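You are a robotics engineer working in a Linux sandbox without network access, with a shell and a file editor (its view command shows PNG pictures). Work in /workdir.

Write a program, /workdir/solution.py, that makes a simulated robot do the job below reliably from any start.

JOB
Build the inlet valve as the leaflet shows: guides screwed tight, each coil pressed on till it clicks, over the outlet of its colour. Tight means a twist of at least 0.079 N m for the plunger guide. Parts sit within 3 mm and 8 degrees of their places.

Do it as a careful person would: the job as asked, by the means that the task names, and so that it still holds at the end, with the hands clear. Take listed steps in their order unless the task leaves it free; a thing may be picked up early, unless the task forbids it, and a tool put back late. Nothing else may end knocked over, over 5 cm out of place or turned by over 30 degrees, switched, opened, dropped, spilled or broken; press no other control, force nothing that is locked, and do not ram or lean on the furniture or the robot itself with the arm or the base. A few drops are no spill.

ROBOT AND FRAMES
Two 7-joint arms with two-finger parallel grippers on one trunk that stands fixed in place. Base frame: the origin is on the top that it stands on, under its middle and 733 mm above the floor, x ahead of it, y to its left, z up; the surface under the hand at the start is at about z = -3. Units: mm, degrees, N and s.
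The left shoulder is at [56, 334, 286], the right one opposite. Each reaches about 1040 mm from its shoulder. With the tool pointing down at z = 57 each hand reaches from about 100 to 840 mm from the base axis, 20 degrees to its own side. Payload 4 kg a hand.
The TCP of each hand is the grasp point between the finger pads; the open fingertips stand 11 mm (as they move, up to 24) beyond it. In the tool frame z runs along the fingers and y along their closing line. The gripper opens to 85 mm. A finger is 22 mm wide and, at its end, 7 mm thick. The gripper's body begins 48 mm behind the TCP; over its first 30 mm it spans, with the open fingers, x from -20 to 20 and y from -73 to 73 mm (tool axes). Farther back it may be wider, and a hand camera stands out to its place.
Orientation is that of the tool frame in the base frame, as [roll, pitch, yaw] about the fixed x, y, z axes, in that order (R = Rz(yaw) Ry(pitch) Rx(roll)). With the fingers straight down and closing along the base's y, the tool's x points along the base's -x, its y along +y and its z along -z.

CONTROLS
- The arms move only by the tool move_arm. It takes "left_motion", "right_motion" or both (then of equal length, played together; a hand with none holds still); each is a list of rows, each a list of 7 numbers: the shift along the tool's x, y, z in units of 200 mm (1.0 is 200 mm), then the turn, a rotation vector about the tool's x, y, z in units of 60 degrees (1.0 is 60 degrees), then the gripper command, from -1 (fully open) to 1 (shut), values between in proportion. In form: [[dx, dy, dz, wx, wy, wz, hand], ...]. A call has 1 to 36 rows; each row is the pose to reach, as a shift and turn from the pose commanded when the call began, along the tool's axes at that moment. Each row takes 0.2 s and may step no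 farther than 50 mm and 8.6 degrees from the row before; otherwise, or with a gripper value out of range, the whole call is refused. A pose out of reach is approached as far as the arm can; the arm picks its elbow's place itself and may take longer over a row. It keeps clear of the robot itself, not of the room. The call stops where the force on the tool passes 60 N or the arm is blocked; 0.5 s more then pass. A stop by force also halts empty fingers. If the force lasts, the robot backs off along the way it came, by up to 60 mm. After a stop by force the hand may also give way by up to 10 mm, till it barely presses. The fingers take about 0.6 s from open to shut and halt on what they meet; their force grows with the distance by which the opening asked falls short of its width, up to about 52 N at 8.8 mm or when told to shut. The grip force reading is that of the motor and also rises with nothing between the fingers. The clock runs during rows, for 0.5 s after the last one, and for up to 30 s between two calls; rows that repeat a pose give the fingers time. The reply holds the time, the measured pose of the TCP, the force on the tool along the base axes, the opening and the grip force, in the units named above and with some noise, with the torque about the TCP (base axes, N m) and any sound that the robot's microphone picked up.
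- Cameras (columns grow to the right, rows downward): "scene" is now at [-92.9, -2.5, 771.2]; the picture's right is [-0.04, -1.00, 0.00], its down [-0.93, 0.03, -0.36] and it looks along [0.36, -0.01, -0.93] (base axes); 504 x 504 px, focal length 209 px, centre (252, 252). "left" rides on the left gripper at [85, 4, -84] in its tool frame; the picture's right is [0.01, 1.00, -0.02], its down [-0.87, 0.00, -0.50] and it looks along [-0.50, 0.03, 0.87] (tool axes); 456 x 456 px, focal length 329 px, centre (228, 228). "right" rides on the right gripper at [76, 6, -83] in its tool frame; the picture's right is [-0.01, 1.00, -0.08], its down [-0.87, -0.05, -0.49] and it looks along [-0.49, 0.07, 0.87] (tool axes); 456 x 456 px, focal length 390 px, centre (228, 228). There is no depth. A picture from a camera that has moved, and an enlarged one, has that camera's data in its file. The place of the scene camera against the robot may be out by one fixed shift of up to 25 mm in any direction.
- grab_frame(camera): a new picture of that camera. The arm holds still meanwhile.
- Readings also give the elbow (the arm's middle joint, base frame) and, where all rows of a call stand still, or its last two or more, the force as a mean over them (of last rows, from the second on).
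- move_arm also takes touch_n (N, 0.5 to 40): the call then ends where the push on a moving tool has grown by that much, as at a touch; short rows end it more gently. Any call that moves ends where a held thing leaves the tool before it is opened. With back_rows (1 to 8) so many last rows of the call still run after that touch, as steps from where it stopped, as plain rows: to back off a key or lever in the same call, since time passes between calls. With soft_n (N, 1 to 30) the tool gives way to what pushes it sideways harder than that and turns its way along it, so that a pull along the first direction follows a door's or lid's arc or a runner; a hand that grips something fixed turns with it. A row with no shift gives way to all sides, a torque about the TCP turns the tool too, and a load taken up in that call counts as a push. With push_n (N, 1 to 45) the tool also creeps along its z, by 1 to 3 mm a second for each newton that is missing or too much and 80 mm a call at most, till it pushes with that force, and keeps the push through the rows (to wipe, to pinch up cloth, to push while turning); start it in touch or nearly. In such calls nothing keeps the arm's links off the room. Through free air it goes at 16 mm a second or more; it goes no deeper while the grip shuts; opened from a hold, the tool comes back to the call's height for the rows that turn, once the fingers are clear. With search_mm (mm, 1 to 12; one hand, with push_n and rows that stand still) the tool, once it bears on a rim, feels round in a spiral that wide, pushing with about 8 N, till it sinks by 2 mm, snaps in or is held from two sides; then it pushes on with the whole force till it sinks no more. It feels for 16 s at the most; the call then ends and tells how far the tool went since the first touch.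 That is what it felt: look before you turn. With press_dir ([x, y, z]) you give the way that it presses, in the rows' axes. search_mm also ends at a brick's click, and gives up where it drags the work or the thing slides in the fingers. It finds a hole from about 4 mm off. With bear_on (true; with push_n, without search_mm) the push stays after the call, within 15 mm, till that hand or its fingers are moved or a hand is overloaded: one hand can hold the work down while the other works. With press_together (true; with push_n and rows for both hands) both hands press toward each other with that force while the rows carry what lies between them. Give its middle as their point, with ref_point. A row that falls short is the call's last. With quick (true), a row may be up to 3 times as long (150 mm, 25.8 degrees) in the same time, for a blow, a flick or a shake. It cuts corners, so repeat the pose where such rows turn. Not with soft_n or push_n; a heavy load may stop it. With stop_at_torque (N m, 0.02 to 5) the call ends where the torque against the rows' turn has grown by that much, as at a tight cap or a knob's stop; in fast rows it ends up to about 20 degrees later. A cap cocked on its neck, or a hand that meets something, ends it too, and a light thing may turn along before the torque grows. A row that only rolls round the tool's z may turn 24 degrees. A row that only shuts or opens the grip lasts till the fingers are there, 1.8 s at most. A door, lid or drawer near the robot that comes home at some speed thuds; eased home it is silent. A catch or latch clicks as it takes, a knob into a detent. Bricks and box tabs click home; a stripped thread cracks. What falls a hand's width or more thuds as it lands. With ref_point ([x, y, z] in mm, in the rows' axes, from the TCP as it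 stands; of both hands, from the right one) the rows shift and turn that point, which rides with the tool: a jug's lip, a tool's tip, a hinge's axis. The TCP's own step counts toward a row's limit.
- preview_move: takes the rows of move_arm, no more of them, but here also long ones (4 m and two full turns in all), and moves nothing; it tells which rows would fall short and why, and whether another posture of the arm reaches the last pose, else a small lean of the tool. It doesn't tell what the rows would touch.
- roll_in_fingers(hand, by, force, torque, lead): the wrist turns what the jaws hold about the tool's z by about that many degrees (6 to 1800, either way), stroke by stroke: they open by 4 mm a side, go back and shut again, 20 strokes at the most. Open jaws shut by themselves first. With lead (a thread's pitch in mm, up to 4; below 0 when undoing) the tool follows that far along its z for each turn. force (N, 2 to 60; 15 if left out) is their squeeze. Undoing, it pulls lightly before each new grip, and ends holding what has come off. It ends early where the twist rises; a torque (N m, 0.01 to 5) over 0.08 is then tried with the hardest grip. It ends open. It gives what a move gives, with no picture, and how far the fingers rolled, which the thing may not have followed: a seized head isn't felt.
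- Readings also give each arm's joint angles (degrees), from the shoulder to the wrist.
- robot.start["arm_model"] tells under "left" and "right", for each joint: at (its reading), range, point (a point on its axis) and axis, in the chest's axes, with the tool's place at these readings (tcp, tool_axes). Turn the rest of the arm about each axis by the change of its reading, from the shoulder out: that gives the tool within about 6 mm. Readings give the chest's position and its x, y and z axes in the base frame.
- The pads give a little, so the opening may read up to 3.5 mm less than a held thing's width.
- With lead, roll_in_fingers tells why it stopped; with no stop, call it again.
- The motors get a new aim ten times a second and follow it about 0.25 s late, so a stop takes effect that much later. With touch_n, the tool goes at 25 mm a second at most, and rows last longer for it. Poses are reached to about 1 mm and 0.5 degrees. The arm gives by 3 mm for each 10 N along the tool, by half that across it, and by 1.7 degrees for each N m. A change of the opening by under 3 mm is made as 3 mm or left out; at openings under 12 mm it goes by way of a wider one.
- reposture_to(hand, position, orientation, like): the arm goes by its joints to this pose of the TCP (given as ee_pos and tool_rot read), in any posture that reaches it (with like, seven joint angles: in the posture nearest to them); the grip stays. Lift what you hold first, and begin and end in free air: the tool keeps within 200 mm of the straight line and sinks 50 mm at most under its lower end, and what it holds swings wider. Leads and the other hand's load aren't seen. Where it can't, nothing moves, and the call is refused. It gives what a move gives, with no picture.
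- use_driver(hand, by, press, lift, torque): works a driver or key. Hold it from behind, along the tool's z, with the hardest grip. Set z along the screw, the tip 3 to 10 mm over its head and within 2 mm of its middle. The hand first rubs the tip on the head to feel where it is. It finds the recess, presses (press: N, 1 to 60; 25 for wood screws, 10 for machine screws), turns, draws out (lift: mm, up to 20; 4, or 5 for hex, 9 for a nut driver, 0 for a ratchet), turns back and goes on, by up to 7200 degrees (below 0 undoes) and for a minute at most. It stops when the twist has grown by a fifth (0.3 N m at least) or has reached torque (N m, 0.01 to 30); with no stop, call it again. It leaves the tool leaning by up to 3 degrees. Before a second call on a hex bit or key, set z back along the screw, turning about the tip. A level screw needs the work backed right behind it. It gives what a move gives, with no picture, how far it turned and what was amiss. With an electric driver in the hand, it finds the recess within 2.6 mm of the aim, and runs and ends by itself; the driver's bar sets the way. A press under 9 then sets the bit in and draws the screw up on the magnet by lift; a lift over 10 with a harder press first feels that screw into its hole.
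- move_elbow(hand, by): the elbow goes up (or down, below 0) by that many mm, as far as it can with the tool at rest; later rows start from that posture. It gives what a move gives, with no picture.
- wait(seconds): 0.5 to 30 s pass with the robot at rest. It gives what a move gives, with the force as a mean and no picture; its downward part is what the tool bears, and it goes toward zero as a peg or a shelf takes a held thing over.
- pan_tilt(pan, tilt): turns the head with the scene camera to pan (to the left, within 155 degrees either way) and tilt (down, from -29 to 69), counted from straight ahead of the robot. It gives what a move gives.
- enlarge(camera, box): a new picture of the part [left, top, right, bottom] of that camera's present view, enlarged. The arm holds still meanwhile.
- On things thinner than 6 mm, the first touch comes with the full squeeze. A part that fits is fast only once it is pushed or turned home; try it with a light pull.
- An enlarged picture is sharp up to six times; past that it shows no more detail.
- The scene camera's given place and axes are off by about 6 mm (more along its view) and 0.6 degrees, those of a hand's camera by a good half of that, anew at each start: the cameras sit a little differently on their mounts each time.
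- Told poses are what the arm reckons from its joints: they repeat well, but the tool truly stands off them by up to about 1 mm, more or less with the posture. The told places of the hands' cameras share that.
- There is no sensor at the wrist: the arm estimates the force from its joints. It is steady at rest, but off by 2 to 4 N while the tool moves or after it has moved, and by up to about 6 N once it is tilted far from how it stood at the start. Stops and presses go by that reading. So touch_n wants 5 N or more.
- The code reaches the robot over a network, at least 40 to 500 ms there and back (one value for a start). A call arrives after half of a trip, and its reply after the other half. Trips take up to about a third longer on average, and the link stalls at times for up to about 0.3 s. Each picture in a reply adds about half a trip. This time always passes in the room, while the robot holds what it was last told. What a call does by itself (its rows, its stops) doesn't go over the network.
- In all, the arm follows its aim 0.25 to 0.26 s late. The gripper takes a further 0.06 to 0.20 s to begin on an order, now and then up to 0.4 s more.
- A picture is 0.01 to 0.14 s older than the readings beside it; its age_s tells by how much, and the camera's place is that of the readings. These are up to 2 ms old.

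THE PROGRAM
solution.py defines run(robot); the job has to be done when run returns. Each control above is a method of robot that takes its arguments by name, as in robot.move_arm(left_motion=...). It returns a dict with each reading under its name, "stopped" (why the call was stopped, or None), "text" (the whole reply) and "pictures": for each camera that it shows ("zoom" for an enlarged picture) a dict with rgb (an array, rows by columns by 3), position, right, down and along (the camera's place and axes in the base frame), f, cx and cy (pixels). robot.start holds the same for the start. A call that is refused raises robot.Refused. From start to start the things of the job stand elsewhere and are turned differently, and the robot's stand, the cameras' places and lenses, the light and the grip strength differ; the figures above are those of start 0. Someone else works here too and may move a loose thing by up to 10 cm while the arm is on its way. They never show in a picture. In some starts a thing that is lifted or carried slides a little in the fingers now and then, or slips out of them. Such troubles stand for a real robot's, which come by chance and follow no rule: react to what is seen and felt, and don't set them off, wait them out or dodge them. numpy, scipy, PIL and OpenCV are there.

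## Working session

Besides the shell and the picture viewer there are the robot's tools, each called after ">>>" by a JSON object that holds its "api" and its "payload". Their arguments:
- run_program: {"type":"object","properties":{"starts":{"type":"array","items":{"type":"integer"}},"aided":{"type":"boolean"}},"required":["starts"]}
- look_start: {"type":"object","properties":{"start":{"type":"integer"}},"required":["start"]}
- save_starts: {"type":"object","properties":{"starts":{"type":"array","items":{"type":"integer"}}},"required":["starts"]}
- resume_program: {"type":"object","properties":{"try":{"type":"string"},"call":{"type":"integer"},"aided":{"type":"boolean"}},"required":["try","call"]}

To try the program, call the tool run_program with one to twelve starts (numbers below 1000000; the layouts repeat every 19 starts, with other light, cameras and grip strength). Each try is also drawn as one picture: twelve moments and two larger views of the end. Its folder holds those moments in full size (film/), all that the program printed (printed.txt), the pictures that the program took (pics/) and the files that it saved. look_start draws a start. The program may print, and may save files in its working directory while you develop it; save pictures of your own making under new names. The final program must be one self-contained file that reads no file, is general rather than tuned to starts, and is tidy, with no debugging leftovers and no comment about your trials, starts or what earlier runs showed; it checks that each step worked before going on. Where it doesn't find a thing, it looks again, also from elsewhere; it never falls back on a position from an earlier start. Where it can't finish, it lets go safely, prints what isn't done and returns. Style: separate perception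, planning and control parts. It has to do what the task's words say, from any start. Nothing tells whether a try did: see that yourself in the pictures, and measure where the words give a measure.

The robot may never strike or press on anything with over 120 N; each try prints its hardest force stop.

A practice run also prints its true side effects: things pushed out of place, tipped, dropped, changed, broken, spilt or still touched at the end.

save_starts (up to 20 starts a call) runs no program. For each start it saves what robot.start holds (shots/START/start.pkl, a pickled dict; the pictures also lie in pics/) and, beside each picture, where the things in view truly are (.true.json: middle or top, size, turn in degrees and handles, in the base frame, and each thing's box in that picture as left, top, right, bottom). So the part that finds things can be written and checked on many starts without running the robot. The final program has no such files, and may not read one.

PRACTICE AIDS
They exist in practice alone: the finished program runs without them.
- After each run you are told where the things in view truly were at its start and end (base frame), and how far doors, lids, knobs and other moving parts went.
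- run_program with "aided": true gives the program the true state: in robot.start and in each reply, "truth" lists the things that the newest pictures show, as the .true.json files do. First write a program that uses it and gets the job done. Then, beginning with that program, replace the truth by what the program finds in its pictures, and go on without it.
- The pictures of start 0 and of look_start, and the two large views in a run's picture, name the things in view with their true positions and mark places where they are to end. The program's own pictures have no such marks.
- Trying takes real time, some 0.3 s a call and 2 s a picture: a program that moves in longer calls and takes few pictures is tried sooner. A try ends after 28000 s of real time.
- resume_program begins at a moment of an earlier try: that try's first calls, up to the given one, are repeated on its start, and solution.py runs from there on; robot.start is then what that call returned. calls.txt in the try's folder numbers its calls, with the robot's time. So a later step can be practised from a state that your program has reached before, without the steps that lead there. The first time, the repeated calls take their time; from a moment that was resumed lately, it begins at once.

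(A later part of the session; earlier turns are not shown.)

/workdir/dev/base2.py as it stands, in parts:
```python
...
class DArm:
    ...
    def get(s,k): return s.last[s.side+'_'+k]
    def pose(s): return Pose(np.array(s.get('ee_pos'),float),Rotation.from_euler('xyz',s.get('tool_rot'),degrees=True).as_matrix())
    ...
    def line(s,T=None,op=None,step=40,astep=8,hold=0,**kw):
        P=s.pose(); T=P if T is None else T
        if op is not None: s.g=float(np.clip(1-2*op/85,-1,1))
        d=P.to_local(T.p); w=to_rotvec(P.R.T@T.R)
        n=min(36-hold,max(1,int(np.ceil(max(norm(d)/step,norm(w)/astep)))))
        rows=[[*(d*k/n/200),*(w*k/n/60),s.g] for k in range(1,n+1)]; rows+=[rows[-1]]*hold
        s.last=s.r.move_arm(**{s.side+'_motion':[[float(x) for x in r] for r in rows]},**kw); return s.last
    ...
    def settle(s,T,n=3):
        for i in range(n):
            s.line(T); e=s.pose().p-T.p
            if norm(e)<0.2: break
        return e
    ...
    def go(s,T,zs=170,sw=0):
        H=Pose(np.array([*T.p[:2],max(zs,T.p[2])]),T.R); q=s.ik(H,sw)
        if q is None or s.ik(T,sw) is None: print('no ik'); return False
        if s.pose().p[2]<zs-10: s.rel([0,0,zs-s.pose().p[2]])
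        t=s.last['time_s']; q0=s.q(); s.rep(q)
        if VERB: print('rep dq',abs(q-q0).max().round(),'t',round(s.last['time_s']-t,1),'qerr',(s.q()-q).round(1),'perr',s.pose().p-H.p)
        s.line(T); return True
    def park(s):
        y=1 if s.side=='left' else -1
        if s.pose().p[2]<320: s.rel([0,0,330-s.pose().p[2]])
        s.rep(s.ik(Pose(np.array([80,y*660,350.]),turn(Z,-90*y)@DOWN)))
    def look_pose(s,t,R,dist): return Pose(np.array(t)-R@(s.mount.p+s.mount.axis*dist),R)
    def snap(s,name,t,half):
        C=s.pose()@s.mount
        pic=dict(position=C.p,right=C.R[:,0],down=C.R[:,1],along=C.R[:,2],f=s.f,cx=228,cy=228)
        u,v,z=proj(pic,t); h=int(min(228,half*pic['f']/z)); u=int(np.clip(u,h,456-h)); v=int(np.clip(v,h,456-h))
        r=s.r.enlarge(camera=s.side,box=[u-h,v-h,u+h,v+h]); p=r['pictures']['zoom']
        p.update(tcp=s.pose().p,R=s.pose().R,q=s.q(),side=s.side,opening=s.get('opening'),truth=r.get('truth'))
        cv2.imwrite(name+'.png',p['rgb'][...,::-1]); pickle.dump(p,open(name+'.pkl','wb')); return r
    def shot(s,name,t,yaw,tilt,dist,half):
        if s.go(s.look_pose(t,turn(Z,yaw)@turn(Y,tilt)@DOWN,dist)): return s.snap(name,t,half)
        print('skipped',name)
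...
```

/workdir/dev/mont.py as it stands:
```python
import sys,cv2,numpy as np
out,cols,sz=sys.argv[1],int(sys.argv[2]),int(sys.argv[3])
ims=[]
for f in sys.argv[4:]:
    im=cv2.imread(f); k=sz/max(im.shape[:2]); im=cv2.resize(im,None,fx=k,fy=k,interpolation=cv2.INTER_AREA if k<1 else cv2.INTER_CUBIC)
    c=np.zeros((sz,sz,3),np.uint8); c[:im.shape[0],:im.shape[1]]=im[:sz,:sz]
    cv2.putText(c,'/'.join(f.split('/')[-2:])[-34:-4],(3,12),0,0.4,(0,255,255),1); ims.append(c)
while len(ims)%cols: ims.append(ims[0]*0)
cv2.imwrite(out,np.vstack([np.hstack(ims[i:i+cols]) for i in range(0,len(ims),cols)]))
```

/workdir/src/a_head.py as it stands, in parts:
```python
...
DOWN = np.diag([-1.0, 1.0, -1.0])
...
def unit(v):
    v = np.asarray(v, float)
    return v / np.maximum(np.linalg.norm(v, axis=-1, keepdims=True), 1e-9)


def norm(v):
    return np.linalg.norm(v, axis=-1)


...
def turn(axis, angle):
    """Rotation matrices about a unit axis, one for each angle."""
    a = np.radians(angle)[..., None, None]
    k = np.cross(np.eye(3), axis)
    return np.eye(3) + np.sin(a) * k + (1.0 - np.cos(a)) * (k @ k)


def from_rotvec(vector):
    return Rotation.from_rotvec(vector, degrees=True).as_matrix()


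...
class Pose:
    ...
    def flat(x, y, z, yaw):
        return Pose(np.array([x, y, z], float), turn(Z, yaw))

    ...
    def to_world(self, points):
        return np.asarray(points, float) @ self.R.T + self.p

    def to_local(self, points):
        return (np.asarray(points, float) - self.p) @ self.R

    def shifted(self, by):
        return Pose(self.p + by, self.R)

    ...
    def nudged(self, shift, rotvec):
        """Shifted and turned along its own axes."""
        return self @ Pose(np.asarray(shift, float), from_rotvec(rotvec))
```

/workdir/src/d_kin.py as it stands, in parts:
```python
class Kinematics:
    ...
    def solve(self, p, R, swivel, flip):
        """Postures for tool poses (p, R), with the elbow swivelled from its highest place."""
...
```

>>> {"api": "run_program", "payload": {"starts": [0]}}

```text
start 0: the program crashed; ended at 199 s after 102 calls; force stops 0; side effects: none; picture: runs/009_start0/film.png
truly, at the start (base frame, mm): steel plunger middle [391.0, 269.0, 14.0], turned -92.0 degrees; valve diaphragm middle [309.0, 77.0, 4.0], turned 160.0 degrees; steel plunger middle [390.0, 224.0, 14.0], turned -92.0 degrees; valve diaphragm middle [396.0, -134.0, 4.0], turned 44.0 degrees; steel plunger middle [389.0, 179.0, 14.0], turned -92.0 degrees; inlet sieve middle [184.0, -342.0, 7.0], turned -42.0 degrees; plunger guide middle [472.0, 163.0, 9.0], turned 116.0 degrees; red valve coil middle [206.0, -181.0, 10.0], turned -19.0 degrees; plunger guide middle [471.0, 398.0, 9.0], turned 136.0 degrees; blue valve coil middle [278.0, -85.0, 10.0], turned -53.0 degrees; plunger guide middle [548.0, 244.0, 9.0], turned 128.0 degrees; green valve coil middle [508.0, -16.0, 10.0], turned -87.0 degrees; inlet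 valve leaflet middle [688.0, -100.0, 129.0], turned -98.0 degrees
truly, at the end (base frame, mm): steel plunger middle [391.0, 269.0, 14.0], turned -92.0 degrees; valve diaphragm middle [309.0, 77.0, 4.0], turned 160.0 degrees; steel plunger middle [390.0, 224.0, 14.0], turned -92.0 degrees; valve diaphragm middle [396.0, -134.0, 4.0], turned 44.0 degrees; steel plunger middle [389.0, 179.0, 14.0], turned -92.0 degrees; inlet sieve middle [184.0, -342.0, 7.0], turned -42.0 degrees; plunger guide middle [472.0, 163.0, 9.0], turned 116.0 degrees; red valve coil middle [206.0, -181.0, 10.0], turned -19.0 degrees; plunger guide middle [471.0, 398.0, 9.0], turned 136.0 degrees; blue valve coil middle [278.0, -85.0, 10.0], turned -53.0 degrees; plunger guide middle [548.0, 244.0, 9.0], turned 128.0 degrees; green valve coil middle [508.0, -16.0, 10.0], turned -87.0 degrees; inlet valve leaflet middle [688.0, -100.0, 129.0], turned -98.0 degrees
rep dq 89.0 t 12.9 qerr [ 1.5  0.1  2.5 -0.1 -2.   0.2  1.6] perr [ 0.08 -0.44 -0.1 ]
rep dq 60.0 t 3.9 qerr [-0.1  0.1 -0.1 -0.   0.   0.  -0. ] perr [ 0.07  0.13 -0.4 ]
rep dq 57.0 t 3.7 qerr [ 0.   0.   0.2 -0.1 -0.3  0.   0.3] perr [ 0.49 -0.23 -0.1 ]
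rep dq 58.0 t 3.7 qerr [-0.2 -0.1 -0.2  0.1  0.1 -0.1 -0.1] perr [0.12 0.34 0.2 ]
rep dq 61.0 t 3.9 qerr [ 1.3 -0.1  2.   0.2 -1.2 -0.2  0.8] perr [0.03 0.07 0.  ]
rep dq 49.0 t 3.3 qerr [ 1.  -0.1  1.4 -0.  -0.9 -0.3  1. ] perr [-0.26 -0.16  0.3 ]
rep dq 204.0 t 11.2 qerr [ 1.4 -0.1  1.8 -0.1 -0.5  0.6  0. ] perr [-0.06  0.06  0.1 ]
rep dq 58.0 t 3.7 qerr [-1.6  0.  -4.   0.1  2.6 -0.7 -1.7] perr [ 0.26  0.16 -0.1 ]
rep dq 114.0 t 6.6 qerr [ 0.2 -0.2  0.5  0.3 -0.4 -0.2  0.2] perr [-0.53  0.04  0.3 ]
rep dq 63.0 t 4.1 qerr [ 1.5 -0.2  2.1  0.2 -1.1 -0.6  0.8] perr [0.04 0.03 0.6 ]
Traceback (most recent call last):
  File "solution.py", line 252, in run
    L.shot(f'siev{i}',[184,-342,7],yaw,tilt,d,22)
    ~~~~~~^^^^^^^^^^^^^^^^^^^^^^^^^^^^^^^^^^^^^^^
  File "solution.py", line 231, in shot
    if s.go(s.look_pose(t,turn(Z,yaw)@turn(Y,tilt)@DOWN,dist)): return s.snap(name,t,half)
       ~~~~^^^^^^^^^^^^^^^^^^^^^^^^^^^^^^^^^^^^^^^^^^^^^^^^^^^
  File "solution.py", line 215, in go
    t=s.last['time_s']; q0=s.q(); s.rep(q)
                                  ~~~~~^^^
  File "solution.py", line 210, in rep
    s.last=s.r.reposture_to(hand=s.side,position=T.p.tolist(),orientation=Rotation.from_matrix(T.R).as_euler('xyz',degrees=True).tolist(),like=[float(x) for x in q])
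           ~~~~~~~~~~~~~~~~^^^^^^^^^^^^^^^^^^^^^^^^^^^^^^^^^^^^^^^^^^^^^^^^^^^^^^^^^^^^^^^^^^^^^^^^^^^^^^^^^^^^^^^^^^^^^^^^^^^^^^^^^^^^^^^^^^^^^^^^^^^^^^^^^^^^^^^^^^
Refused: it found no way there; nothing moved
```

```bash
cd /workdir; cat > dev/p4.py <<'E'
def run(robot):
    L=DArm(robot,'left'); R=DArm(robot,'right')
    B=[400,-10,35]
    L.park()
    for i,(yaw,tilt,d) in enumerate([(0,0,200),(-60,0,200),(-120,0,200),(-180,0,200),(-240,0,200),(-180,30,200),(-90,30,200),(-90,-20,230)]):
        R.shot(f'bodyR{i}',B,yaw,tilt,d,80)
    for i,(yaw,tilt,d) in enumerate([(-180,30,220),(-180,0,200),(-180,-15,210),(-130,-25,210)]):
        try: R.shot(f'siev{i}',[184,-342,7],yaw,tilt,d,22)
        except robot.Refused as e: print(e)
    R.go(Pose(np.array([380,-200,150.]),turn(Z,-90)@DOWN)); R.settle(Pose(np.array([380,-200,150.]),turn(Z,-90)@DOWN))
    L.go(L.look_pose([380,-200,200],turn(Z,-90)@turn(Y,-60)@DOWN,420))
    for o in (85,50,27,6):
        R.line(op=o,hold=3); L.last=R.last; L.snap(f'grip{o}',[380,-200,200],95); print(R.pose().p,R.get('tool_rot'),R.get('opening'))
    R.go(Pose(np.array([380,-200,150.]),turn(Z,0)@DOWN))
    L.snap(f'gripside',[380,-200,240],130); print(R.pose().p,R.get('tool_rot'))
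    R.line(op=85,hold=3)
    L.park(); R.park()
    p=robot.grab_frame(camera='scene')['pictures']['scene']; cv2.imwrite('scene.png',p['rgb'][...,::-1])
E
cat src/a_head.py src/d_kin.py dev/base2.py dev/p4.py > solution.py; python3 - <<'E'
import pickle,numpy as np
def ray(n,u,v):
    p=pickle.load(open(f'/workdir/runs/005_start0/{n}.pkl','rb')); d=p['along']+p['right']*(u-p['cx'])/p['f']+p['down']*(v-p['cy'])/p['f']; return p['position'],d/np.linalg.norm(d)
def tri(obs):
    A=np.zeros((3,3));b=np.zeros(3)
    for o in obs:
        c,d=ray(*o); M=np.eye(3)-np.outer(d,d); A+=M;b+=M@c
    return np.linalg.solve(A,b).round(1)
def onz(o,z):
    c,d=ray(*o); return (c+d*(z-c[2])/d[2]).round(1)
print('dot',tri([('body0',228,194),('body1',228,188),('body2',228,268),('body3',110,284)]))
print('rim',tri([('body1',228,187),('body2',228,286),('body3',108,297)]))
print('inlet',tri([('body0',225,323),('body3',363,325),('body4',208,130)]))
print('screw',tri([('body0',37,329),('body3',342,383)]))
for z in (32,):print([onz(('body0',*o),z) for o in [(113,190),(228,194),(341,198)]])
print([onz(('body0',*o),9) for o in [(30,79),(423,95),(413,351),(22,346),(47,97),(406,111)]])
print([onz(('body0',*o),29) for o in [(76,155),(377,166),(375,235),(74,226),(199,229),(254,231),(198,285)]])
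E
```

```text
dot [384.3 -10.7  46.4]
rim [383.9 -10.6  50.3]
inlet [440.9 -12.3  57.5]
screw [ 452.1 -111.2   14.6]
[array([382., -67.,  32.]), array([383.9, -10.4,  32. ]), array([385.9,  46. ,  32. ])]
[array([ 319.7, -117.3,    9. ]), array([326.7,  99.1,   9. ]), array([469.4,  93.3,   9. ]), array([ 464.7, -121.7,    9. ]), array([ 329.4, -108.2,    9. ]), array([335.7,  89.5,   9. ])]
[array([364.4, -86. ,  29. ]), array([369.4,  65.4,  29. ]), array([404.4,  64.3,  29. ]), array([399.7, -87. ,  29. ]), array([401.3, -24.9,  29. ]), array([402.3,   2.8,  29. ]), array([429.4, -25.4,  29. ])]
```

>>> {"api": "run_program", "payload": {"starts": [0]}}

```text
start 0: the program ran to its end; ended at 118 s after 66 calls; force stops 0; side effects: none; picture: runs/010_start0/film.png
truly, at the start (base frame, mm): steel plunger middle [391.0, 269.0, 14.0], turned -92.0 degrees; valve diaphragm middle [309.0, 77.0, 4.0], turned 160.0 degrees; steel plunger middle [390.0, 224.0, 14.0], turned -92.0 degrees; valve diaphragm middle [396.0, -134.0, 4.0], turned 44.0 degrees; steel plunger middle [389.0, 179.0, 14.0], turned -92.0 degrees; inlet sieve middle [184.0, -342.0, 7.0], turned -42.0 degrees; plunger guide middle [472.0, 163.0, 9.0], turned 116.0 degrees; red valve coil middle [206.0, -181.0, 10.0], turned -19.0 degrees; plunger guide middle [471.0, 398.0, 9.0], turned 136.0 degrees; blue valve coil middle [278.0, -85.0, 10.0], turned -53.0 degrees; plunger guide middle [548.0, 244.0, 9.0], turned 128.0 degrees; green valve coil middle [508.0, -16.0, 10.0], turned -87.0 degrees; inlet valve leaflet middle [688.0, -100.0, 129.0], turned -98.0 degrees
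truly, at the end (base frame, mm): steel plunger middle [391.0, 269.0, 14.0], turned -92.0 degrees; valve diaphragm middle [309.0, 77.0, 4.0], turned 160.0 degrees; steel plunger middle [390.0, 224.0, 14.0], turned -92.0 degrees; valve diaphragm middle [396.0, -134.0, 4.0], turned 44.0 degrees; steel plunger middle [389.0, 179.0, 14.0], turned -92.0 degrees; inlet sieve middle [184.0, -342.0, 7.0], turned -42.0 degrees; plunger guide middle [472.0, 163.0, 9.0], turned 116.0 degrees; red valve coil middle [206.0, -181.0, 10.0], turned -19.0 degrees; plunger guide middle [471.0, 398.0, 9.0], turned 136.0 degrees; blue valve coil middle [278.0, -85.0, 10.0], turned -53.0 degrees; plunger guide middle [548.0, 244.0, 9.0], turned 128.0 degrees; green valve coil middle [508.0, -16.0, 10.0], turned -87.0 degrees
no ik
skipped siev0
no ik
skipped siev1
[ 380.1 -200.2  150.1] [180.0, 0.1, 90.0] 85.2
[ 380.1 -200.3  150.1] [180.0, 0.1, 90.0] 50.0
[ 380.1 -200.3  150.1] [180.0, 0.1, 90.0] 27.2
[ 380.1 -200.3  150. ] [180.0, 0.1, 90.0] 6.4
[ 379.4 -200.   150. ] [-179.9, -0.1, -180.0]
```

```bash
cd /workdir; cat > dev/gr.py <<'E'
import pickle,numpy as np,cv2
def rect(n,o,ex,ez,xr,zr,k):
    p=pickle.load(open(n+'.pkl','rb')); xs=np.arange(xr[0]*k,xr[1]*k)/k; zs=np.arange(zr[0]*k,zr[1]*k)/k
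    P=np.array(o)+xs[None,:,None]*np.array(ex)+zs[:,None,None]*np.array(ez); d=P-p['position']; z=d@p['along']
    im=cv2.remap(p['rgb'],(p['cx']-.5+p['f']*(d@p['right'])/z).astype('f'),(p['cy']-.5+p['f']*(d@p['down'])/z).astype('f'),cv2.INTER_CUBIC)
    im=(255*(im/255.)**0.6).astype(np.uint8)[...,::-1].copy()
    for x in range(xr[0],xr[1]):
        if x%20==0: cv2.line(im,((x-xr[0])*k,0),((x-xr[0])*k,2000),(0,200,0),1); cv2.putText(im,str(x),((x-xr[0])*k,10),0,.35,(0,0,255))
    for z in range(zr[0],zr[1]):
        if z%20==0: cv2.line(im,(0,(z-zr[0])*k),(2000,(z-zr[0])*k),(0,200,0),1); cv2.putText(im,str(z),(0,(z-zr[0])*k),0,.35,(0,0,255))
    return im
r='runs/010_start0/'
a=[rect(r+f'grip{o}',[380.1,-200.2,150.1],[1,0,0],[0,0,-1],(-85,85),(-130,35),3) for o in (85,27,6)]
b=rect(r+'gripside',[379.4,-200,150],[-1,0,0],[0,0,-1],(-80,125),(-210,37),2)
b=cv2.copyMakeBorder(b,0,1,0,0,0)
cv2.imwrite('dev/m.png',np.hstack(a+[b]))
E
python3 dev/gr.py; python3 dev/mont.py dev/m2.png 6 320 runs/009_start0/{coil?,dia?,rack0,rack3,gui1,gui2}.png runs/010_start0/siev?.png
```

```text
(no output)
```

View /workdir/dev/m.png

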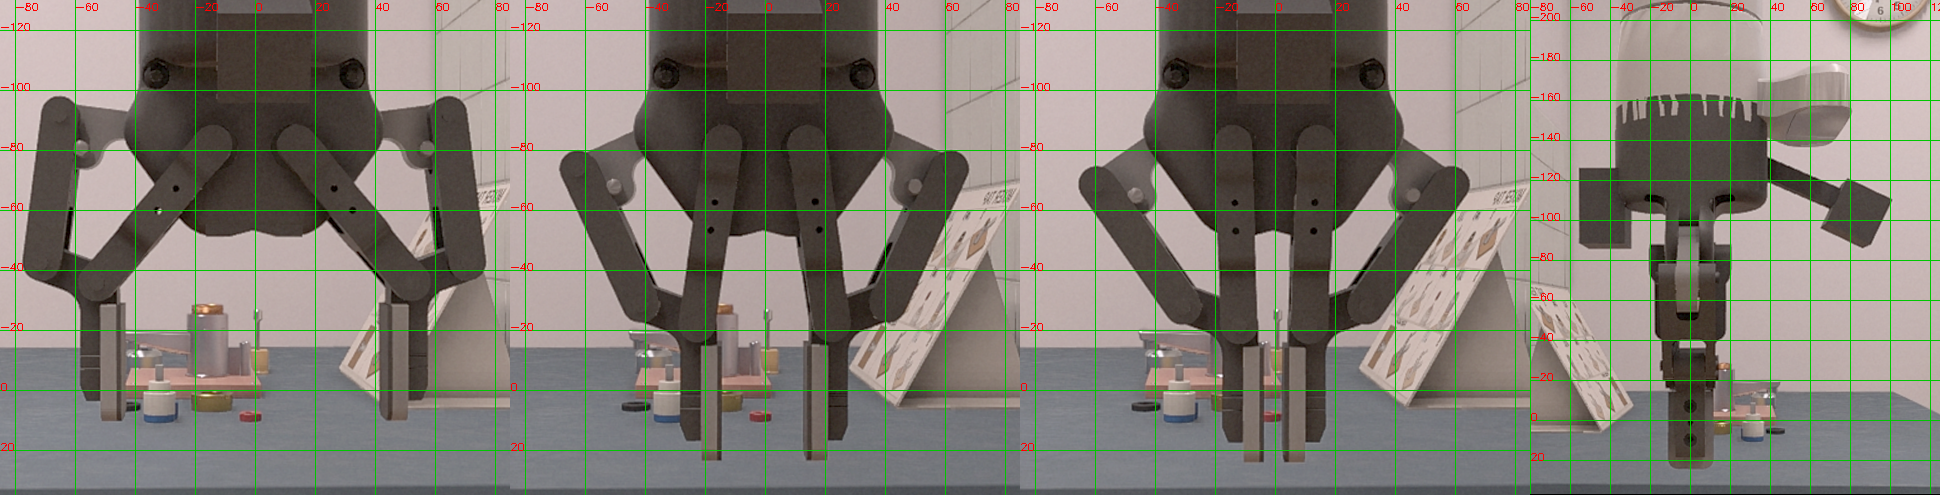

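View /workdir/dev/m2.png

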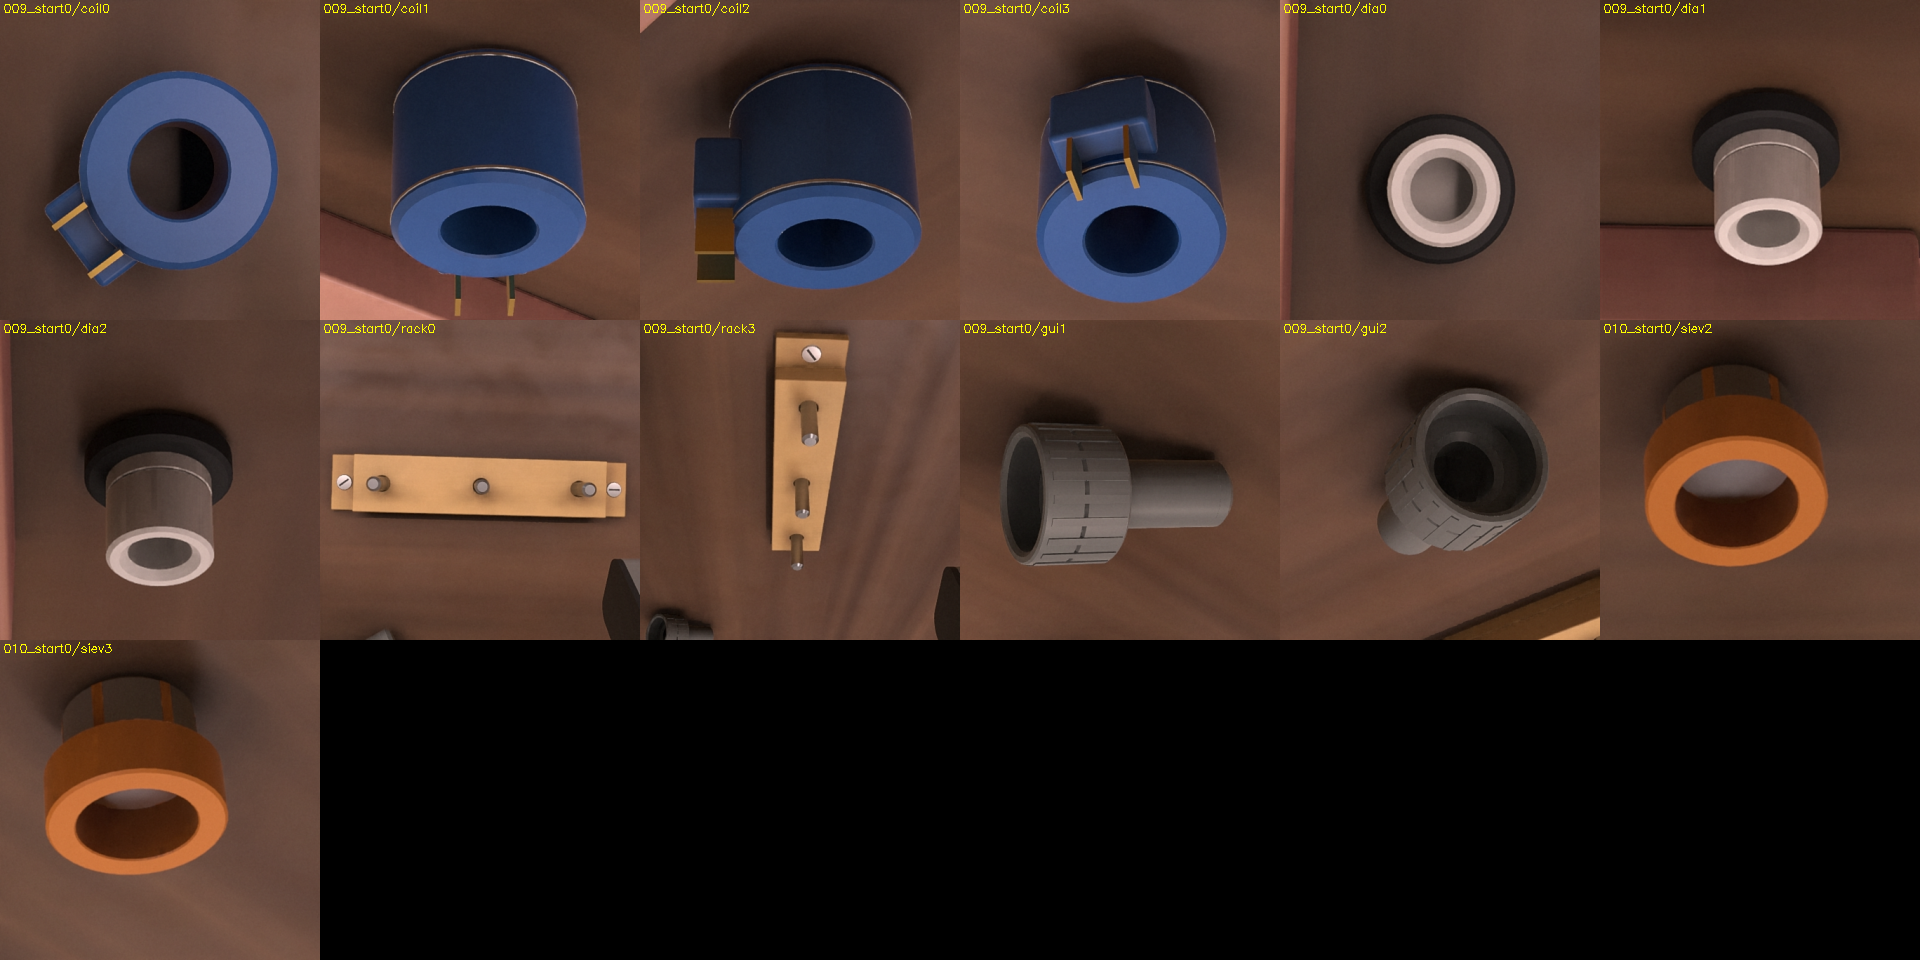

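```bash
cd /workdir; cat > src/b_shapes.py <<'E'

# ======================================================================== models


class Lathe:
    """A solid of revolution about a vertical axis, given by its (radius, height) outline.

    `rims` lists the outline's corners that show as edges (all of them if left out).
    """
    CELL, BORDER = 0.1, 3.0

    def __init__(self, outline, at=(0.0, 0.0), rims=None):
        self.outline = np.array(outline, float)
        self.at = np.array([*at, 0.0])
        self.rims = [c for i, c in enumerate(self.outline) if c[0] > 0 and (rims is None or i in rims)]
        self.radius = self.outline[:, 0].max()
        self.bottom, self.top = self.outline[:, 1].min(), self.outline[:, 1].max()
        self.origin = np.array([0.0, self.bottom - self.BORDER])
        cells = np.rint((self.outline - self.origin) / self.CELL).astype(np.int32)
        section = np.zeros(cells.max(axis=0)[::-1] + 2, np.uint8)
        cv2.fillPoly(section, [cells], 1)
        self.section = ndimage.binary_erosion(np.pad(section, ((0, 0), (2, 0)), "edge"), iterations=2)[:, 2:]

    def contains(self, points):
        d = points - self.at
        cells = np.stack([d[..., 2] - self.origin[1], np.hypot(d[..., 0], d[..., 1])]) / self.CELL + 0.5
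        rows, cols = (np.clip(c, 0, n - 1).astype(int) for c, n in zip(cells, self.section.shape))
        return self.section[rows, cols]

    def distance(self, points):
        """Signed distance to the cylinder that encloses the solid."""
        d = points - self.at
        return _corner_distance(np.stack([np.hypot(d[..., 0], d[..., 1]) - self.radius,
                                          np.maximum(d[..., 2] - self.top, self.bottom - d[..., 2])], -1))

    def edges(self, eye, spacing):
        for r, z in self.rims:
            a = np.linspace(0, 2 * np.pi, max(12, int(2 * np.pi * r / spacing)), endpoint=False)
            out = np.column_stack([np.cos(a), np.sin(a), 0 * a])
            yield self.at + r * out + z * Z, np.cross(Z, out)
        off = (eye - self.at)[:2]
        for (r, z0), (r1, z1) in zip(self.outline, self.outline[1:]):
            if r == r1 and 0 < r < norm(off) and z1 - z0 > 2.0:
                for sign in (-1, 1):
                    a = np.arctan2(off[1], off[0]) + sign * np.arccos(r / norm(off))
                    foot = self.at + r * np.array([np.cos(a), np.sin(a), 0.0])
                    yield _segment(foot + z0 * Z, foot + z1 * Z, spacing)


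class Box:
    """A block between two corners; it has edges unless it is `plain`."""

    def __init__(self, low, high, plain=False):
        self.low, self.high = np.minimum(low, high).astype(float), np.maximum(low, high).astype(float)
        self.plain = plain

    def contains(self, points):
        return np.all((points > self.low + 0.15) & (points < self.high - 0.15), axis=-1)

    def distance(self, points):
        return _corner_distance(np.maximum(self.low - points, points - self.high))

    def edges(self, eye, spacing):
        for i in range(0 if self.plain else 3):
            for a in (0, 1):
                for b in (0, 1):
                    ends = [np.where(np.roll([c, a, b], i), self.high, self.low) for c in (0, 1)]
                    if norm(ends[1] - ends[0]) > 2.0:
                        yield _segment(*ends, spacing)


class Stroke:
    """A drawn line without any bulk."""

    def __init__(self, *corners):
        self.corners = np.array(corners, float)

    def contains(self, points):
        return np.zeros(points.shape[:-1], bool)

    def distance(self, points):
        return np.full(points.shape[:-1], np.inf)

    def edges(self, eye, spacing):
        for a, b in zip(self.corners, self.corners[1:]):
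            yield _segment(a, b, spacing)


def _corner_distance(beyond):
    return norm(np.maximum(beyond, 0.0)) + np.minimum(beyond.max(axis=-1), 0.0)


def _segment(a, b, spacing):
    n = max(2, int(norm(b - a) / spacing))
    return a + np.outer((np.arange(n) + 0.5) / n, b - a), np.tile(unit(b - a), (n, 1))


class Model:
    """A rigid thing made of simple shapes."""
    SIGHT = np.r_[0.5:8:0.75, 8:70:1.5]

    def __init__(self, *shapes):
        self.shapes = shapes

    def distance(self, points):
        return np.min([s.distance(points) for s in self.shapes], axis=0)

    def hides(self, points, eye):
        """Which of these points (model frame) the model hides from the eye."""
        line = points[:, None] + self.SIGHT[:, None] * unit(eye - points)[:, None]
        return np.any([s.contains(line).any(axis=1) for s in self.shapes], axis=0)

    def edges(self, eye, spacing):
        """Points on the edges that show from the eye (model frame), and the edges' directions there."""
        points, tangents = (np.vstack(a) for a in zip(*(e for s in self.shapes for e in s.edges(eye, spacing))))
        shown = ~self.hides(points, eye)
        return points[shown], tangents[shown]

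E
cat > src/c_core.py <<'E'

# ======================================================================== perception


class View:
    """A picture with the place of its camera."""

    def __init__(self, picture, error=None):
        axes = np.array([picture["right"], picture["down"], picture["along"]], float).T
        self.told = Pose(np.array(picture["position"], float), Rotation.from_matrix(axes).as_matrix())
        self.camera = self.told if error is None else self.told @ error
        self.f, self.centre = picture["f"], np.array([picture["cx"], picture["cy"]]) - 0.5
        self.rgb = np.asarray(picture["rgb"], np.float32)
        self.size = np.array(self.rgb.shape[1::-1])
        self.cover = []
        light = np.log(cv2.GaussianBlur(self.rgb, (0, 0), 0.7) + 0.25 * self.rgb.mean() + 1.0)
        self.tones = (light @ np.array([[0.33, 0.33, 0.33], [1.0, -1.0, 0.0], [0.4, 0.4, -0.8]]).T).astype(np.float32)
        self._fields = {}

    def project(self, points, camera=None):
        local = (camera or self.camera).to_local(points)
        return self.centre + self.f * local[..., :2] / np.maximum(local[..., 2:], 1.0)

    def on_plane(self, pixels, z):
        """Where the lines of sight through these pixels meet the level plane at height z."""
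        xy = (np.asarray(pixels, float) - self.centre) / self.f
        rays = np.concatenate([xy, np.ones(xy.shape[:-1] + (1,))], -1) @ self.camera.R.T
        return self.camera.p + rays * (z - self.camera.p[2]) / np.minimum(rays[..., 2:], -1e-3)

    def pixels_per_mm(self, point):
        return self.f / max(self.camera.to_local(point)[2], 1.0)

    def holds(self, pixels, border=2.0):
        return np.all((pixels > border) & (pixels < self.size - 1 - border), axis=-1)

    def outline(self, model, pose, spacing):
        """The model's visible edge points (model frame), their pixels, and the edges' normals in the picture."""
        points, tangents = model.edges(pose.to_local(self.camera.p), spacing)
        shown = np.ones(len(points), bool)
        for other, at in self.cover:
            shown &= ~other.hides(at.to_local(pose.to_world(points)), at.to_local(self.camera.p))
        points, tangents = points[shown], tangents[shown]
        pixels = self.project(pose.to_world(points))
        along = unit(self.project(pose.to_world(points + 0.1 * tangents)) - pixels)
        return points, pixels, along[:, ::-1] * [1, -1]

    def edge_field(self, shrink):
        """Edge directions as doubled-angle vectors (length near 1 at a clear edge), in a shrunken picture."""
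        if shrink not in self._fields:
            tones = self.tones if shrink == 1 else cv2.resize(self.tones, None, fx=1 / shrink, fy=1 / shrink,
                                                              interpolation=cv2.INTER_AREA)
            gx, gy = (cv2.Sobel(tones, -1, *d, scale=0.125) for d in ((1, 0), (0, 1)))
            xx, xy, yy = ((a * b).sum(axis=2) for a, b in ((gx, gx), (gx, gy), (gy, gy)))
            floor = max(0.015 ** 2, 4.0 * float(np.median(xx + yy)))
            doubled = np.dstack([xx - yy, 2 * xy]) / (xx + yy + floor)[..., None]
            self._fields[shrink] = cv2.GaussianBlur(doubled, (0, 0), 0.6)
        return self._fields[shrink]

    def nearest_edges(self, pixels, normals, reach):
        """For each point the step along its normal (pixels) to the best edge within reach, and its clearness."""
        pitch = max(0.5, reach / 12.0)
        steps = np.arange(-np.ceil(reach / pitch) - 2, np.ceil(reach / pitch) + 3) * pitch
        line = pixels[:, None] + steps[:, None] * normals[:, None]
        aside = (normals[:, ::-1] * [1, -1])[:, None]
        profile = sum(cv2.remap(self.tones, (line + k * aside).astype(np.float32), None, cv2.INTER_CUBIC,
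                                borderMode=cv2.BORDER_REPLICATE) for k in (-1.5, 0.0, 1.5)) / 3.0
        slope = norm(profile[:, 2:] - profile[:, :-2]) / (2 * pitch)
        before, middle, after = slope[:, :-2], slope[:, 1:-1], slope[:, 2:]
        merit = np.where((middle >= before) & (middle > after), middle, 0.0) * np.exp(-(steps[2:-2] / reach) ** 2)
        best = np.arange(len(pixels)), merit.argmax(axis=1)
        bend = np.minimum(before[best] - 2 * middle[best] + after[best], -1e-9)
        offset = steps[2:-2][best[1]] + pitch * np.clip(0.5 * (before[best] - after[best]) / bend, -0.5, 0.5)
        clearness = np.where(merit[best] > 0, middle[best] ** 2 / (middle[best] ** 2 + 0.02 ** 2), 0.0)
        return offset, clearness * self.holds(pixels)


def fit_edges(model, views, place, x, reaches=(1.0, 0.5, 0.3), spacing=0.8, spread=None):
    """Least-squares fit of a model's edges to the pictures.

    place(x, view) gives the model's pose and the camera's for parameters x; spread is how far they are
    expected to stray from their first values. Returns x and the share of the edges that were found.
    """
    x = np.array(x, float)
    first, stiffness = x.copy(), np.diag((0.3 / np.broadcast_to(100.0 if spread is None else spread, x.shape)) ** 2)
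    share = 0.0
    for reach in reaches:
        found = []
        for view in views:
            pose, view.camera = place(x, view)
            points, pixels, normals = view.outline(model, pose, spacing)
            inside = view.holds(pixels)
            if inside.sum() >= 8:
                points, pixels, normals = points[inside], pixels[inside], normals[inside]
                scale = view.pixels_per_mm(pose.p)
                offset, clear = view.nearest_edges(pixels, normals, max(reach * scale, 1.5))
                found.append((view, points, pixels + offset[:, None] * normals, normals / scale, clear, scale))
        if not found:
            return x, 0.0

        def misses(values):
            placed = [place(values, f[0]) for f in found]
            return np.concatenate([np.sum((view.project(pose.to_world(points), camera) - goal) * normals, axis=1)
                                   for (view, points, goal, normals, *_), (pose, camera) in zip(found, placed)])

        clearness = np.concatenate([f[4] for f in found])
        grain = np.concatenate([np.full(len(f[4]), max(0.25 * reach, 0.4 / f[5])) for f in found])
        miss = misses(x)
        J = np.column_stack([(misses(x + 0.01 * e) - miss) / 0.01 for e in np.eye(len(x))])
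        step = np.zeros(len(x))
        for widen in (4.0, 2.0, 1.5, 1.0, 1.0):
            weight = clearness / (1.0 + ((miss + J @ step) / (widen * grain)) ** 2) ** 2
            step = -np.linalg.solve(J.T @ (weight[:, None] * J) + stiffness, J.T @ (weight * miss) + stiffness @ (x - first))
        x += step
        share = float(np.mean(clearness * (np.abs(miss + J @ step) < 2.0 * grain)))
    return x, share

E
cat > dev/tools.py <<'E'
import pickle,time,glob,os,sys,json
np.set_printoptions(suppress=True,precision=2,linewidth=200)
def load(n,err=None):
    p=pickle.load(open(n if n.endswith('.pkl') else n+'.pkl','rb')); v=View(p,err); v.pic=p; v.side=p.get('side'); v.name=n; return v
def draw(view,items,k=2,gamma=0.7):
    im=cv2.resize((255*(view.rgb/255)**gamma).astype(np.uint8),None,fx=k,fy=k,interpolation=cv2.INTER_CUBIC)[...,::-1].copy()
    for m,pose in items:
        _,px,_=view.outline(m,pose,max(0.8,3/view.pixels_per_mm(pose.p)))
        for u,v in (px+.5)*k-.5:
            if abs(u)<5000 and abs(v)<5000: cv2.circle(im,(int(round(u*8)),int(round(v*8))),6,(0,255,0),-1,cv2.LINE_AA,3)
    return im
def sheet(ims,cols,out='dev/m.png'):
    h=max(i.shape[0] for i in ims); w=max(i.shape[1] for i in ims)
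    ims=[cv2.copyMakeBorder(i,0,h-i.shape[0],0,w-i.shape[1],0) for i in ims]
    while len(ims)%cols: ims.append(ims[0]*0)
    cv2.imwrite(out,np.vstack([np.hstack(ims[i:i+cols]) for i in range(0,len(ims),cols)]))
E
cat > dev/cal0.py <<'E'
for f in ('src/a_head.py','src/b_shapes.py','src/c_core.py','dev/tools.py'): exec(open(f).read())
from scipy.optimize import least_squares
# dots by blob detection
views=[load(f) for f in sorted(glob.glob('runs/009_start0/bodyL*.pkl')+glob.glob('runs/010_start0/bodyR*.pkl'))]
B=Pose.flat(384,-10.6,46,-2)
obs=[]
for v in views:
    g=cv2.GaussianBlur(v.tones[...,0],(0,0),3)-cv2.GaussianBlur(v.tones[...,0],(0,0),9)
    for k,y in enumerate((-52,0,52)):
        u=v.project(B.to_world([0,y,0])).astype(int); w=g[u[1]-18:u[1]+19,u[0]-18:u[0]+19]
        if w.shape!=(37,37): continue
        j,i=np.unravel_index(w.argmin(),w.shape); c=u+[i-18,j-18]
        t=v.rgb.sum(2)[c[1]-10:c[1]+11,c[0]-10:c[0]+11]; lo=t[10,10]; hi=np.median(t); wt=np.clip((hi-t)/(hi-lo)*2-.5,0,1)
        lab,_=ndimage.label(wt>0); wt*=lab==lab[10,10]
        if w.min()<-0.15: obs.append((v,k,c-10+np.array(ndimage.center_of_mass(wt))[::-1]))
def res(x):
    r=[]
    for v,k,u in obs:
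        e=x[5:11] if v.side=='left' else x[11:17]
        b=x[:4]+(0 if v.side=='left' else x[17:21])
        r.append(v.project(Pose.flat(*b).to_world([0,(k-1)*x[4],0]),v.told.nudged(e[:3],e[3:]))-u)
    return np.concatenate(r)
s=least_squares(res,np.r_[384,-10.6,46,-2,52,np.zeros(16)],loss='soft_l1',f_scale=.5)
print(len(obs),s.x); 
for (v,k,u),r in zip(obs,res(s.x).reshape(-1,2)):
    if k==1: print(v.name[-10:],r/v.pixels_per_mm(B.p),v.pic['q'])
pickle.dump(s.x,open('dev/cal0.pkl','wb'))
E
python3 dev/cal0.py
```

```text
54 [382.52 -11.32  43.2   -1.45  52.45  -1.41  -1.17   3.73   0.53   0.22  -0.33   1.35   4.63  -9.31   0.31   0.09  -1.19  -3.79   0.14   5.64  -1.37]
bodyL0.pkl [-0.12  0.01] [ 48.4  34.1   1.9  95.4  -1.   50.6 134.1]
bodyL1.pkl [0.08 0.11] [45.9 36.1 -0.5 91.6  0.4 52.5 73.5]
bodyL2.pkl [-0.02 -0.04] [44.  36.2  0.  91.4 -0.1 52.4 16. ]
bodyL3.pkl [0.02 0.16] [ 42.6  34.8  -0.2  94.3   0.1  50.9 -42.8]
bodyL4.pkl [-0.05 -0.06] [  44.7   33.     1.9   97.8   -1.3   49.4 -101.8]
bodyL5.pkl [-0.04  0.08] [  69.4   28.4    6.2  120.4   55.6   29.3 -113.2]
bodyL6.pkl [-0.05 -0.11] [ 21.3  30.1  -3.1 116.6 -54.1  32.2 113. ]
bodyL7.pkl [-0.04 -0.13] [ 32.4  55.9  -2.7  59.4 -14.3  90.1 148.7]
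bodyL8.pkl [-3.72 -5.3 ] [55.6 52.2  0.3 60.2 11.  84.5 32. ]
bodyL9.pkl [-0.04  0.15] [ 67.1  26.2   3.2 113.5  29.8  35.3  92.3]
bodyR0.pkl [3.15 0.2 ] [ 42.2  30.2  -1.5 103.    1.2  47.2 135.8]
bodyR1.pkl [-0.57  1.38] [ 45.9  31.4  -0.5 100.4   0.5  47.9  73. ]
bodyR2.pkl [ 1.21 -2.06] [45.  34.6 -1.5 94.2  1.2 51.3 13.2]
bodyR3.pkl [ 1.64 -0.22] [ 43.4  35.9   0.4  91.6  -0.1  52.9 -43.1]
bodyR4.pkl [ 1.48 -0.05] [ 41.4  34.3   1.8  94.9  -1.2  50.9 -99.4]
bodyR5.pkl [2.13 4.74] [  67.9   28.6    4.1  118.4   54.6   31.1 -111.6]
bodyR6.pkl [-1.58 -0.05] [ 19.   26.9  -5.2 122.6 -56.6  30.4 116.4]
bodyR7.pkl [ 0.32 -1.18] [57.2 48.2 -0.2 68.5 11.1 80.6 29.2]
```

```bash
cd /workdir; cat > dev/vote.py <<'E'
for f in ('src/a_head.py','src/b_shapes.py','src/c_core.py','dev/tools.py'): exec(open(f).read())
from scipy.optimize import minimize
x=pickle.load(open('dev/cal0.pkl','rb')); EL=Pose(x[5:8],from_rotvec(x[8:11]))
def score(views,P,rs,zs):
    a=np.linspace(0,2*np.pi,90,endpoint=False); out=np.c_[np.cos(a),np.sin(a),0*a]; tot=0
    for v in views:
        pts=rs[None,:,None,None]*out+zs[:,None,None,None]*Z
        px=v.project(P.to_world(pts)); t=unit(v.project(P.to_world(pts+.1*np.cross(Z,out)))-px)
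        if not hasattr(v,'J'):
            gx,gy=(cv2.Sobel(v.tones,-1,*d,scale=.125) for d in((1,0),(0,1))); xx,xy,yy=((a_*b_).sum(2) for a_,b_ in((gx,gx),(gx,gy),(gy,gy)))
            v.J=np.dstack([xx-yy,2*xy])/((np.sqrt(xx+yy)+.005)*(np.sqrt(xx+yy)+.05))[...,None]
        f=cv2.remap(v.J,px.reshape(-1,90,2).astype('f'),None,cv2.INTER_LINEAR).reshape(px.shape)
        tot=tot+(f[...,0]*(t[...,1]**2-t[...,0]**2)-f[...,1]*2*t[...,0]*t[...,1]).mean(-1)
    return tot/len(views)
def vote(name,views,P,R,Zr,seed):
    s=minimize(lambda d:-score(views,P.shifted([d[0],d[1],0]),np.array([seed[0]+d[2]]),np.array([seed[1]+d[3]]))[0,0],np.zeros(4),method='Nelder-Mead',options=dict(initial_simplex=np.vstack([np.zeros(4),np.eye(4)*.5])))
    P=P.shifted([*s.x[:2],0]); rs=np.arange(1,R,.05); zs=np.arange(*Zr,.1); S=score(views,P,rs,zs)
    pk=(S==ndimage.maximum_filter(S,(15,9)))&(S>0.2*S.max()); o=np.argsort(-S[pk])[:12]
    print(name,P.p,' '.join(f'({rs[j]:.2f},{zs[i]:.1f}):{S[i,j]:.2f}' for i,j in np.argwhere(pk)[o]))
    return cv2.resize(np.clip(S[::-1]/S.max()*255,0,255).astype(np.uint8),None,fx=.75,fy=1.5)
def L(*n): return [load('runs/'+a,EL) for a in n]
def centre(views,p,r,z):
    best=max((score(views,Pose(np.array(p)+[dx,dy,0]),np.arange(r-.6,r+.61,.3),np.arange(z-1,z+1.1,.5)).max(),dx,dy) for dx in np.arange(-1.5,1.6,.3) for dy in np.arange(-1.5,1.6,.3)); return Pose(np.array(p)+[best[1],best[2],0])
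if __name__=='__main__':
    ims=[]
    v=L(*[f'009_start0/dia{i}' for i in range(3)],'005_start0/dia0','005_start0/dia1'); ims.append(vote('dia',v,centre(v,[309,77,-3.],5.8,14),10,(-3,17),(5.8,14)))
    v=L(*[f'009_start0/coil{i}' for i in range(4)]); ims.append(vote('coil',v,centre(v,[278-2.4,-85-1.8,-3.],7.5,26),17,(-3,30),(7.5,26)))
    v=L(*[f'009_start0/bodyL{i}' for i in range(10)],*[f'005_start0/body{i}' for i in (1,2,3)]); ims.append(vote('seat',v,Pose.flat(*x[:2],-3,0),16,(33,55),(2,46.2)))
    v=L(*[f'009_start0/bodyL{i}' for i in range(10)],*[f'005_start0/body{i}' for i in (3,4)]); ims.append(vote('inlet',v,centre(v,[439.5,-12.8,-3.],12,57),16,(33,62),(12,57)))
    v=L(*[f'009_start0/rack{i}' for i in range(4)],'005_start0/plu1'); ims.append(vote('plunger',v,centre(v,[390,224,-3.],2.2,30),6,(5,34),(2.2,30)))
    sheet(ims,5)
E
python3 dev/vote.py
```

```text
Traceback (most recent call last):
  File "/workdir/dev/vote.py", line 26, in <module>
    v=L(*[f'009_start0/dia{i}' for i in range(3)],'005_start0/dia0','005_start0/dia1'); ims.append(vote('dia',v,centre(v,[309,77,-3.],5.8,14),10,(-3,17),(5.8,14)))
                                                                                                   ~~~~^^^^^^^^^^^^^^^^^^^^^^^^^^^^^^^^^^^^^^^^^^^^^^^^^^^^^^^^^^^
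  File "/workdir/dev/vote.py", line 17, in vote
    P=P.shifted([*s.x[:2],0]); rs=np.arange(1,R,.05); zs=np.arange(*Zr,.1); S=score(views,P,rs,zs)
                                                                              ~~~~~^^^^^^^^^^^^^^^
  File "/workdir/dev/vote.py", line 12, in score
    f=cv2.remap(v.J,px.reshape(-1,90,2).astype('f'),None,cv2.INTER_LINEAR).reshape(px.shape)
      ~~~~~~~~~^^^^^^^^^^^^^^^^^^^^^^^^^^^^^^^^^^^^^^^^^^^^^^^^^^^^^^^^^^^
cv2.error: OpenCV(4.12.0) /io/opencv/modules/imgproc/src/imgwarp.cpp:1713: error: (-215:Assertion failed) dst.cols < SHRT_MAX && dst.rows < SHRT_MAX && src.cols < SHRT_MAX && src.rows < SHRT_MAX in function 'remap'
```

View /workdir/dev/m.png

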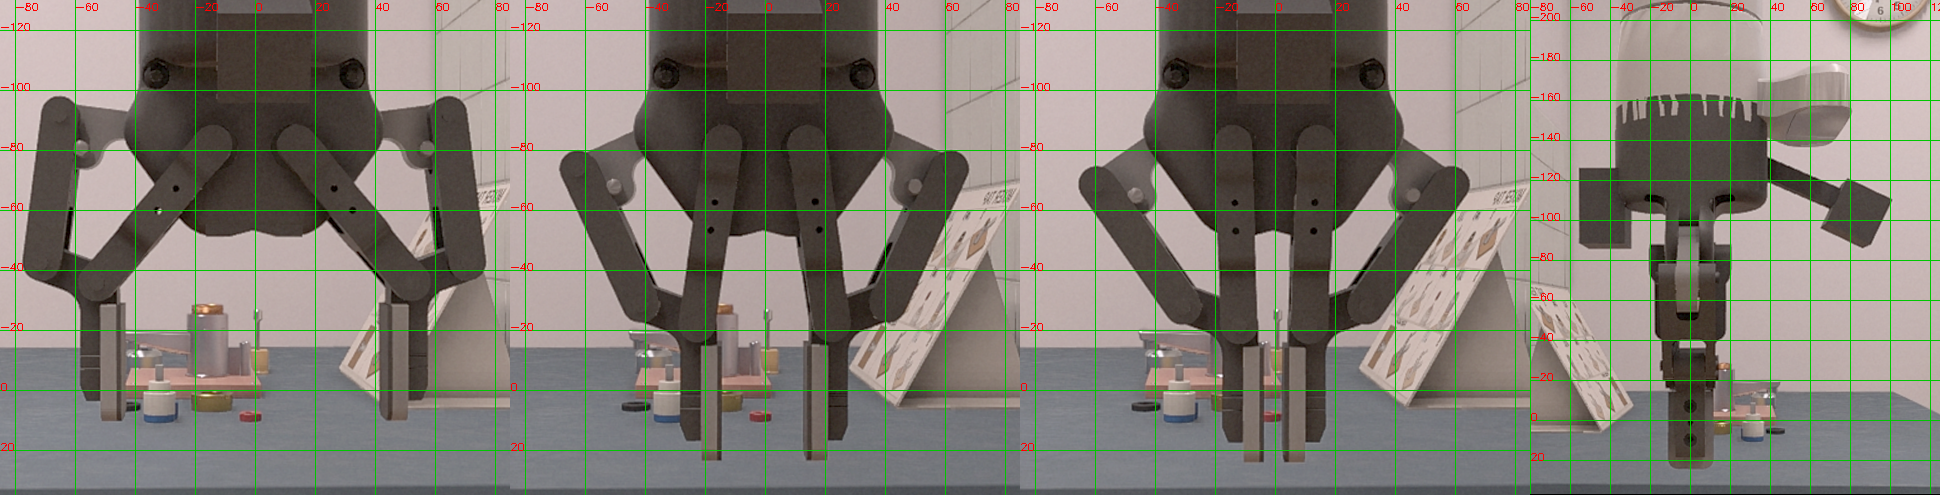

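```bash
cd /workdir; sed -i "s/px.reshape(-1,90,2).astype('f')/px.reshape(len(zs),-1,2).astype('f')/; s/vote('coil',v,centre(v,\[278-2.4,-85-1.8,-3.\],7.5,26),17/vote('coil',v,centre(v,[278-2.4,-85-1.8,-3.],7.5,26),16/" dev/vote.py; python3 dev/vote.py
```

```text
dia [309.43  77.17  -3.  ] (5.80,13.2):0.61 (3.40,12.7):0.52 (5.40,13.6):0.42 (8.20,2.9):0.41 (5.90,5.4):0.37 (5.90,3.6):0.35 (8.35,-0.3):0.34 (4.35,13.6):0.33 (4.80,14.1):0.30 (3.40,15.1):0.26 (4.35,11.9):0.26 (5.95,10.5):0.25
coil [275.35 -86.22  -3.  ] (7.90,25.6):0.59 (7.55,25.2):0.58 (15.75,24.4):0.55 (14.50,25.6):0.38 (15.60,1.5):0.32 (8.00,17.8):0.23 (7.65,29.6):0.23 (7.60,17.5):0.22 (13.45,21.5):0.21 (14.00,-1.2):0.20 (15.55,20.3):0.20 (6.50,16.5):0.19
seat [382.64 -11.21  -3.  ] (1.85,45.9):0.77 (8.60,49.9):0.54 (11.15,50.6):0.44 (9.50,48.8):0.43 (9.60,51.0):0.43 (8.60,46.0):0.37 (11.35,47.5):0.31 (11.25,43.2):0.27 (13.85,42.1):0.26 (14.50,40.4):0.26 (11.40,40.1):0.25 (14.90,44.2):0.23
inlet [440.76 -12.01  -3.  ] (11.75,57.5):0.48 (10.70,55.9):0.33 (9.70,55.2):0.30 (14.40,55.0):0.27 (13.40,51.3):0.25 (12.00,43.2):0.18 (11.55,44.7):0.18 (12.30,41.8):0.17 (13.10,47.0):0.17 (15.05,46.2):0.17 (14.60,35.1):0.16 (14.25,60.0):0.16
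plunger [389.74 223.77  -3.  ] (3.15,28.5):0.58 (2.10,29.7):0.56 (3.95,11.2):0.50 (3.10,19.4):0.23 (3.05,14.3):0.21 (3.15,15.6):0.20 (3.20,23.5):0.19 (3.15,21.7):0.19 (3.85,5.0):0.14 (3.05,5.4):0.14
```

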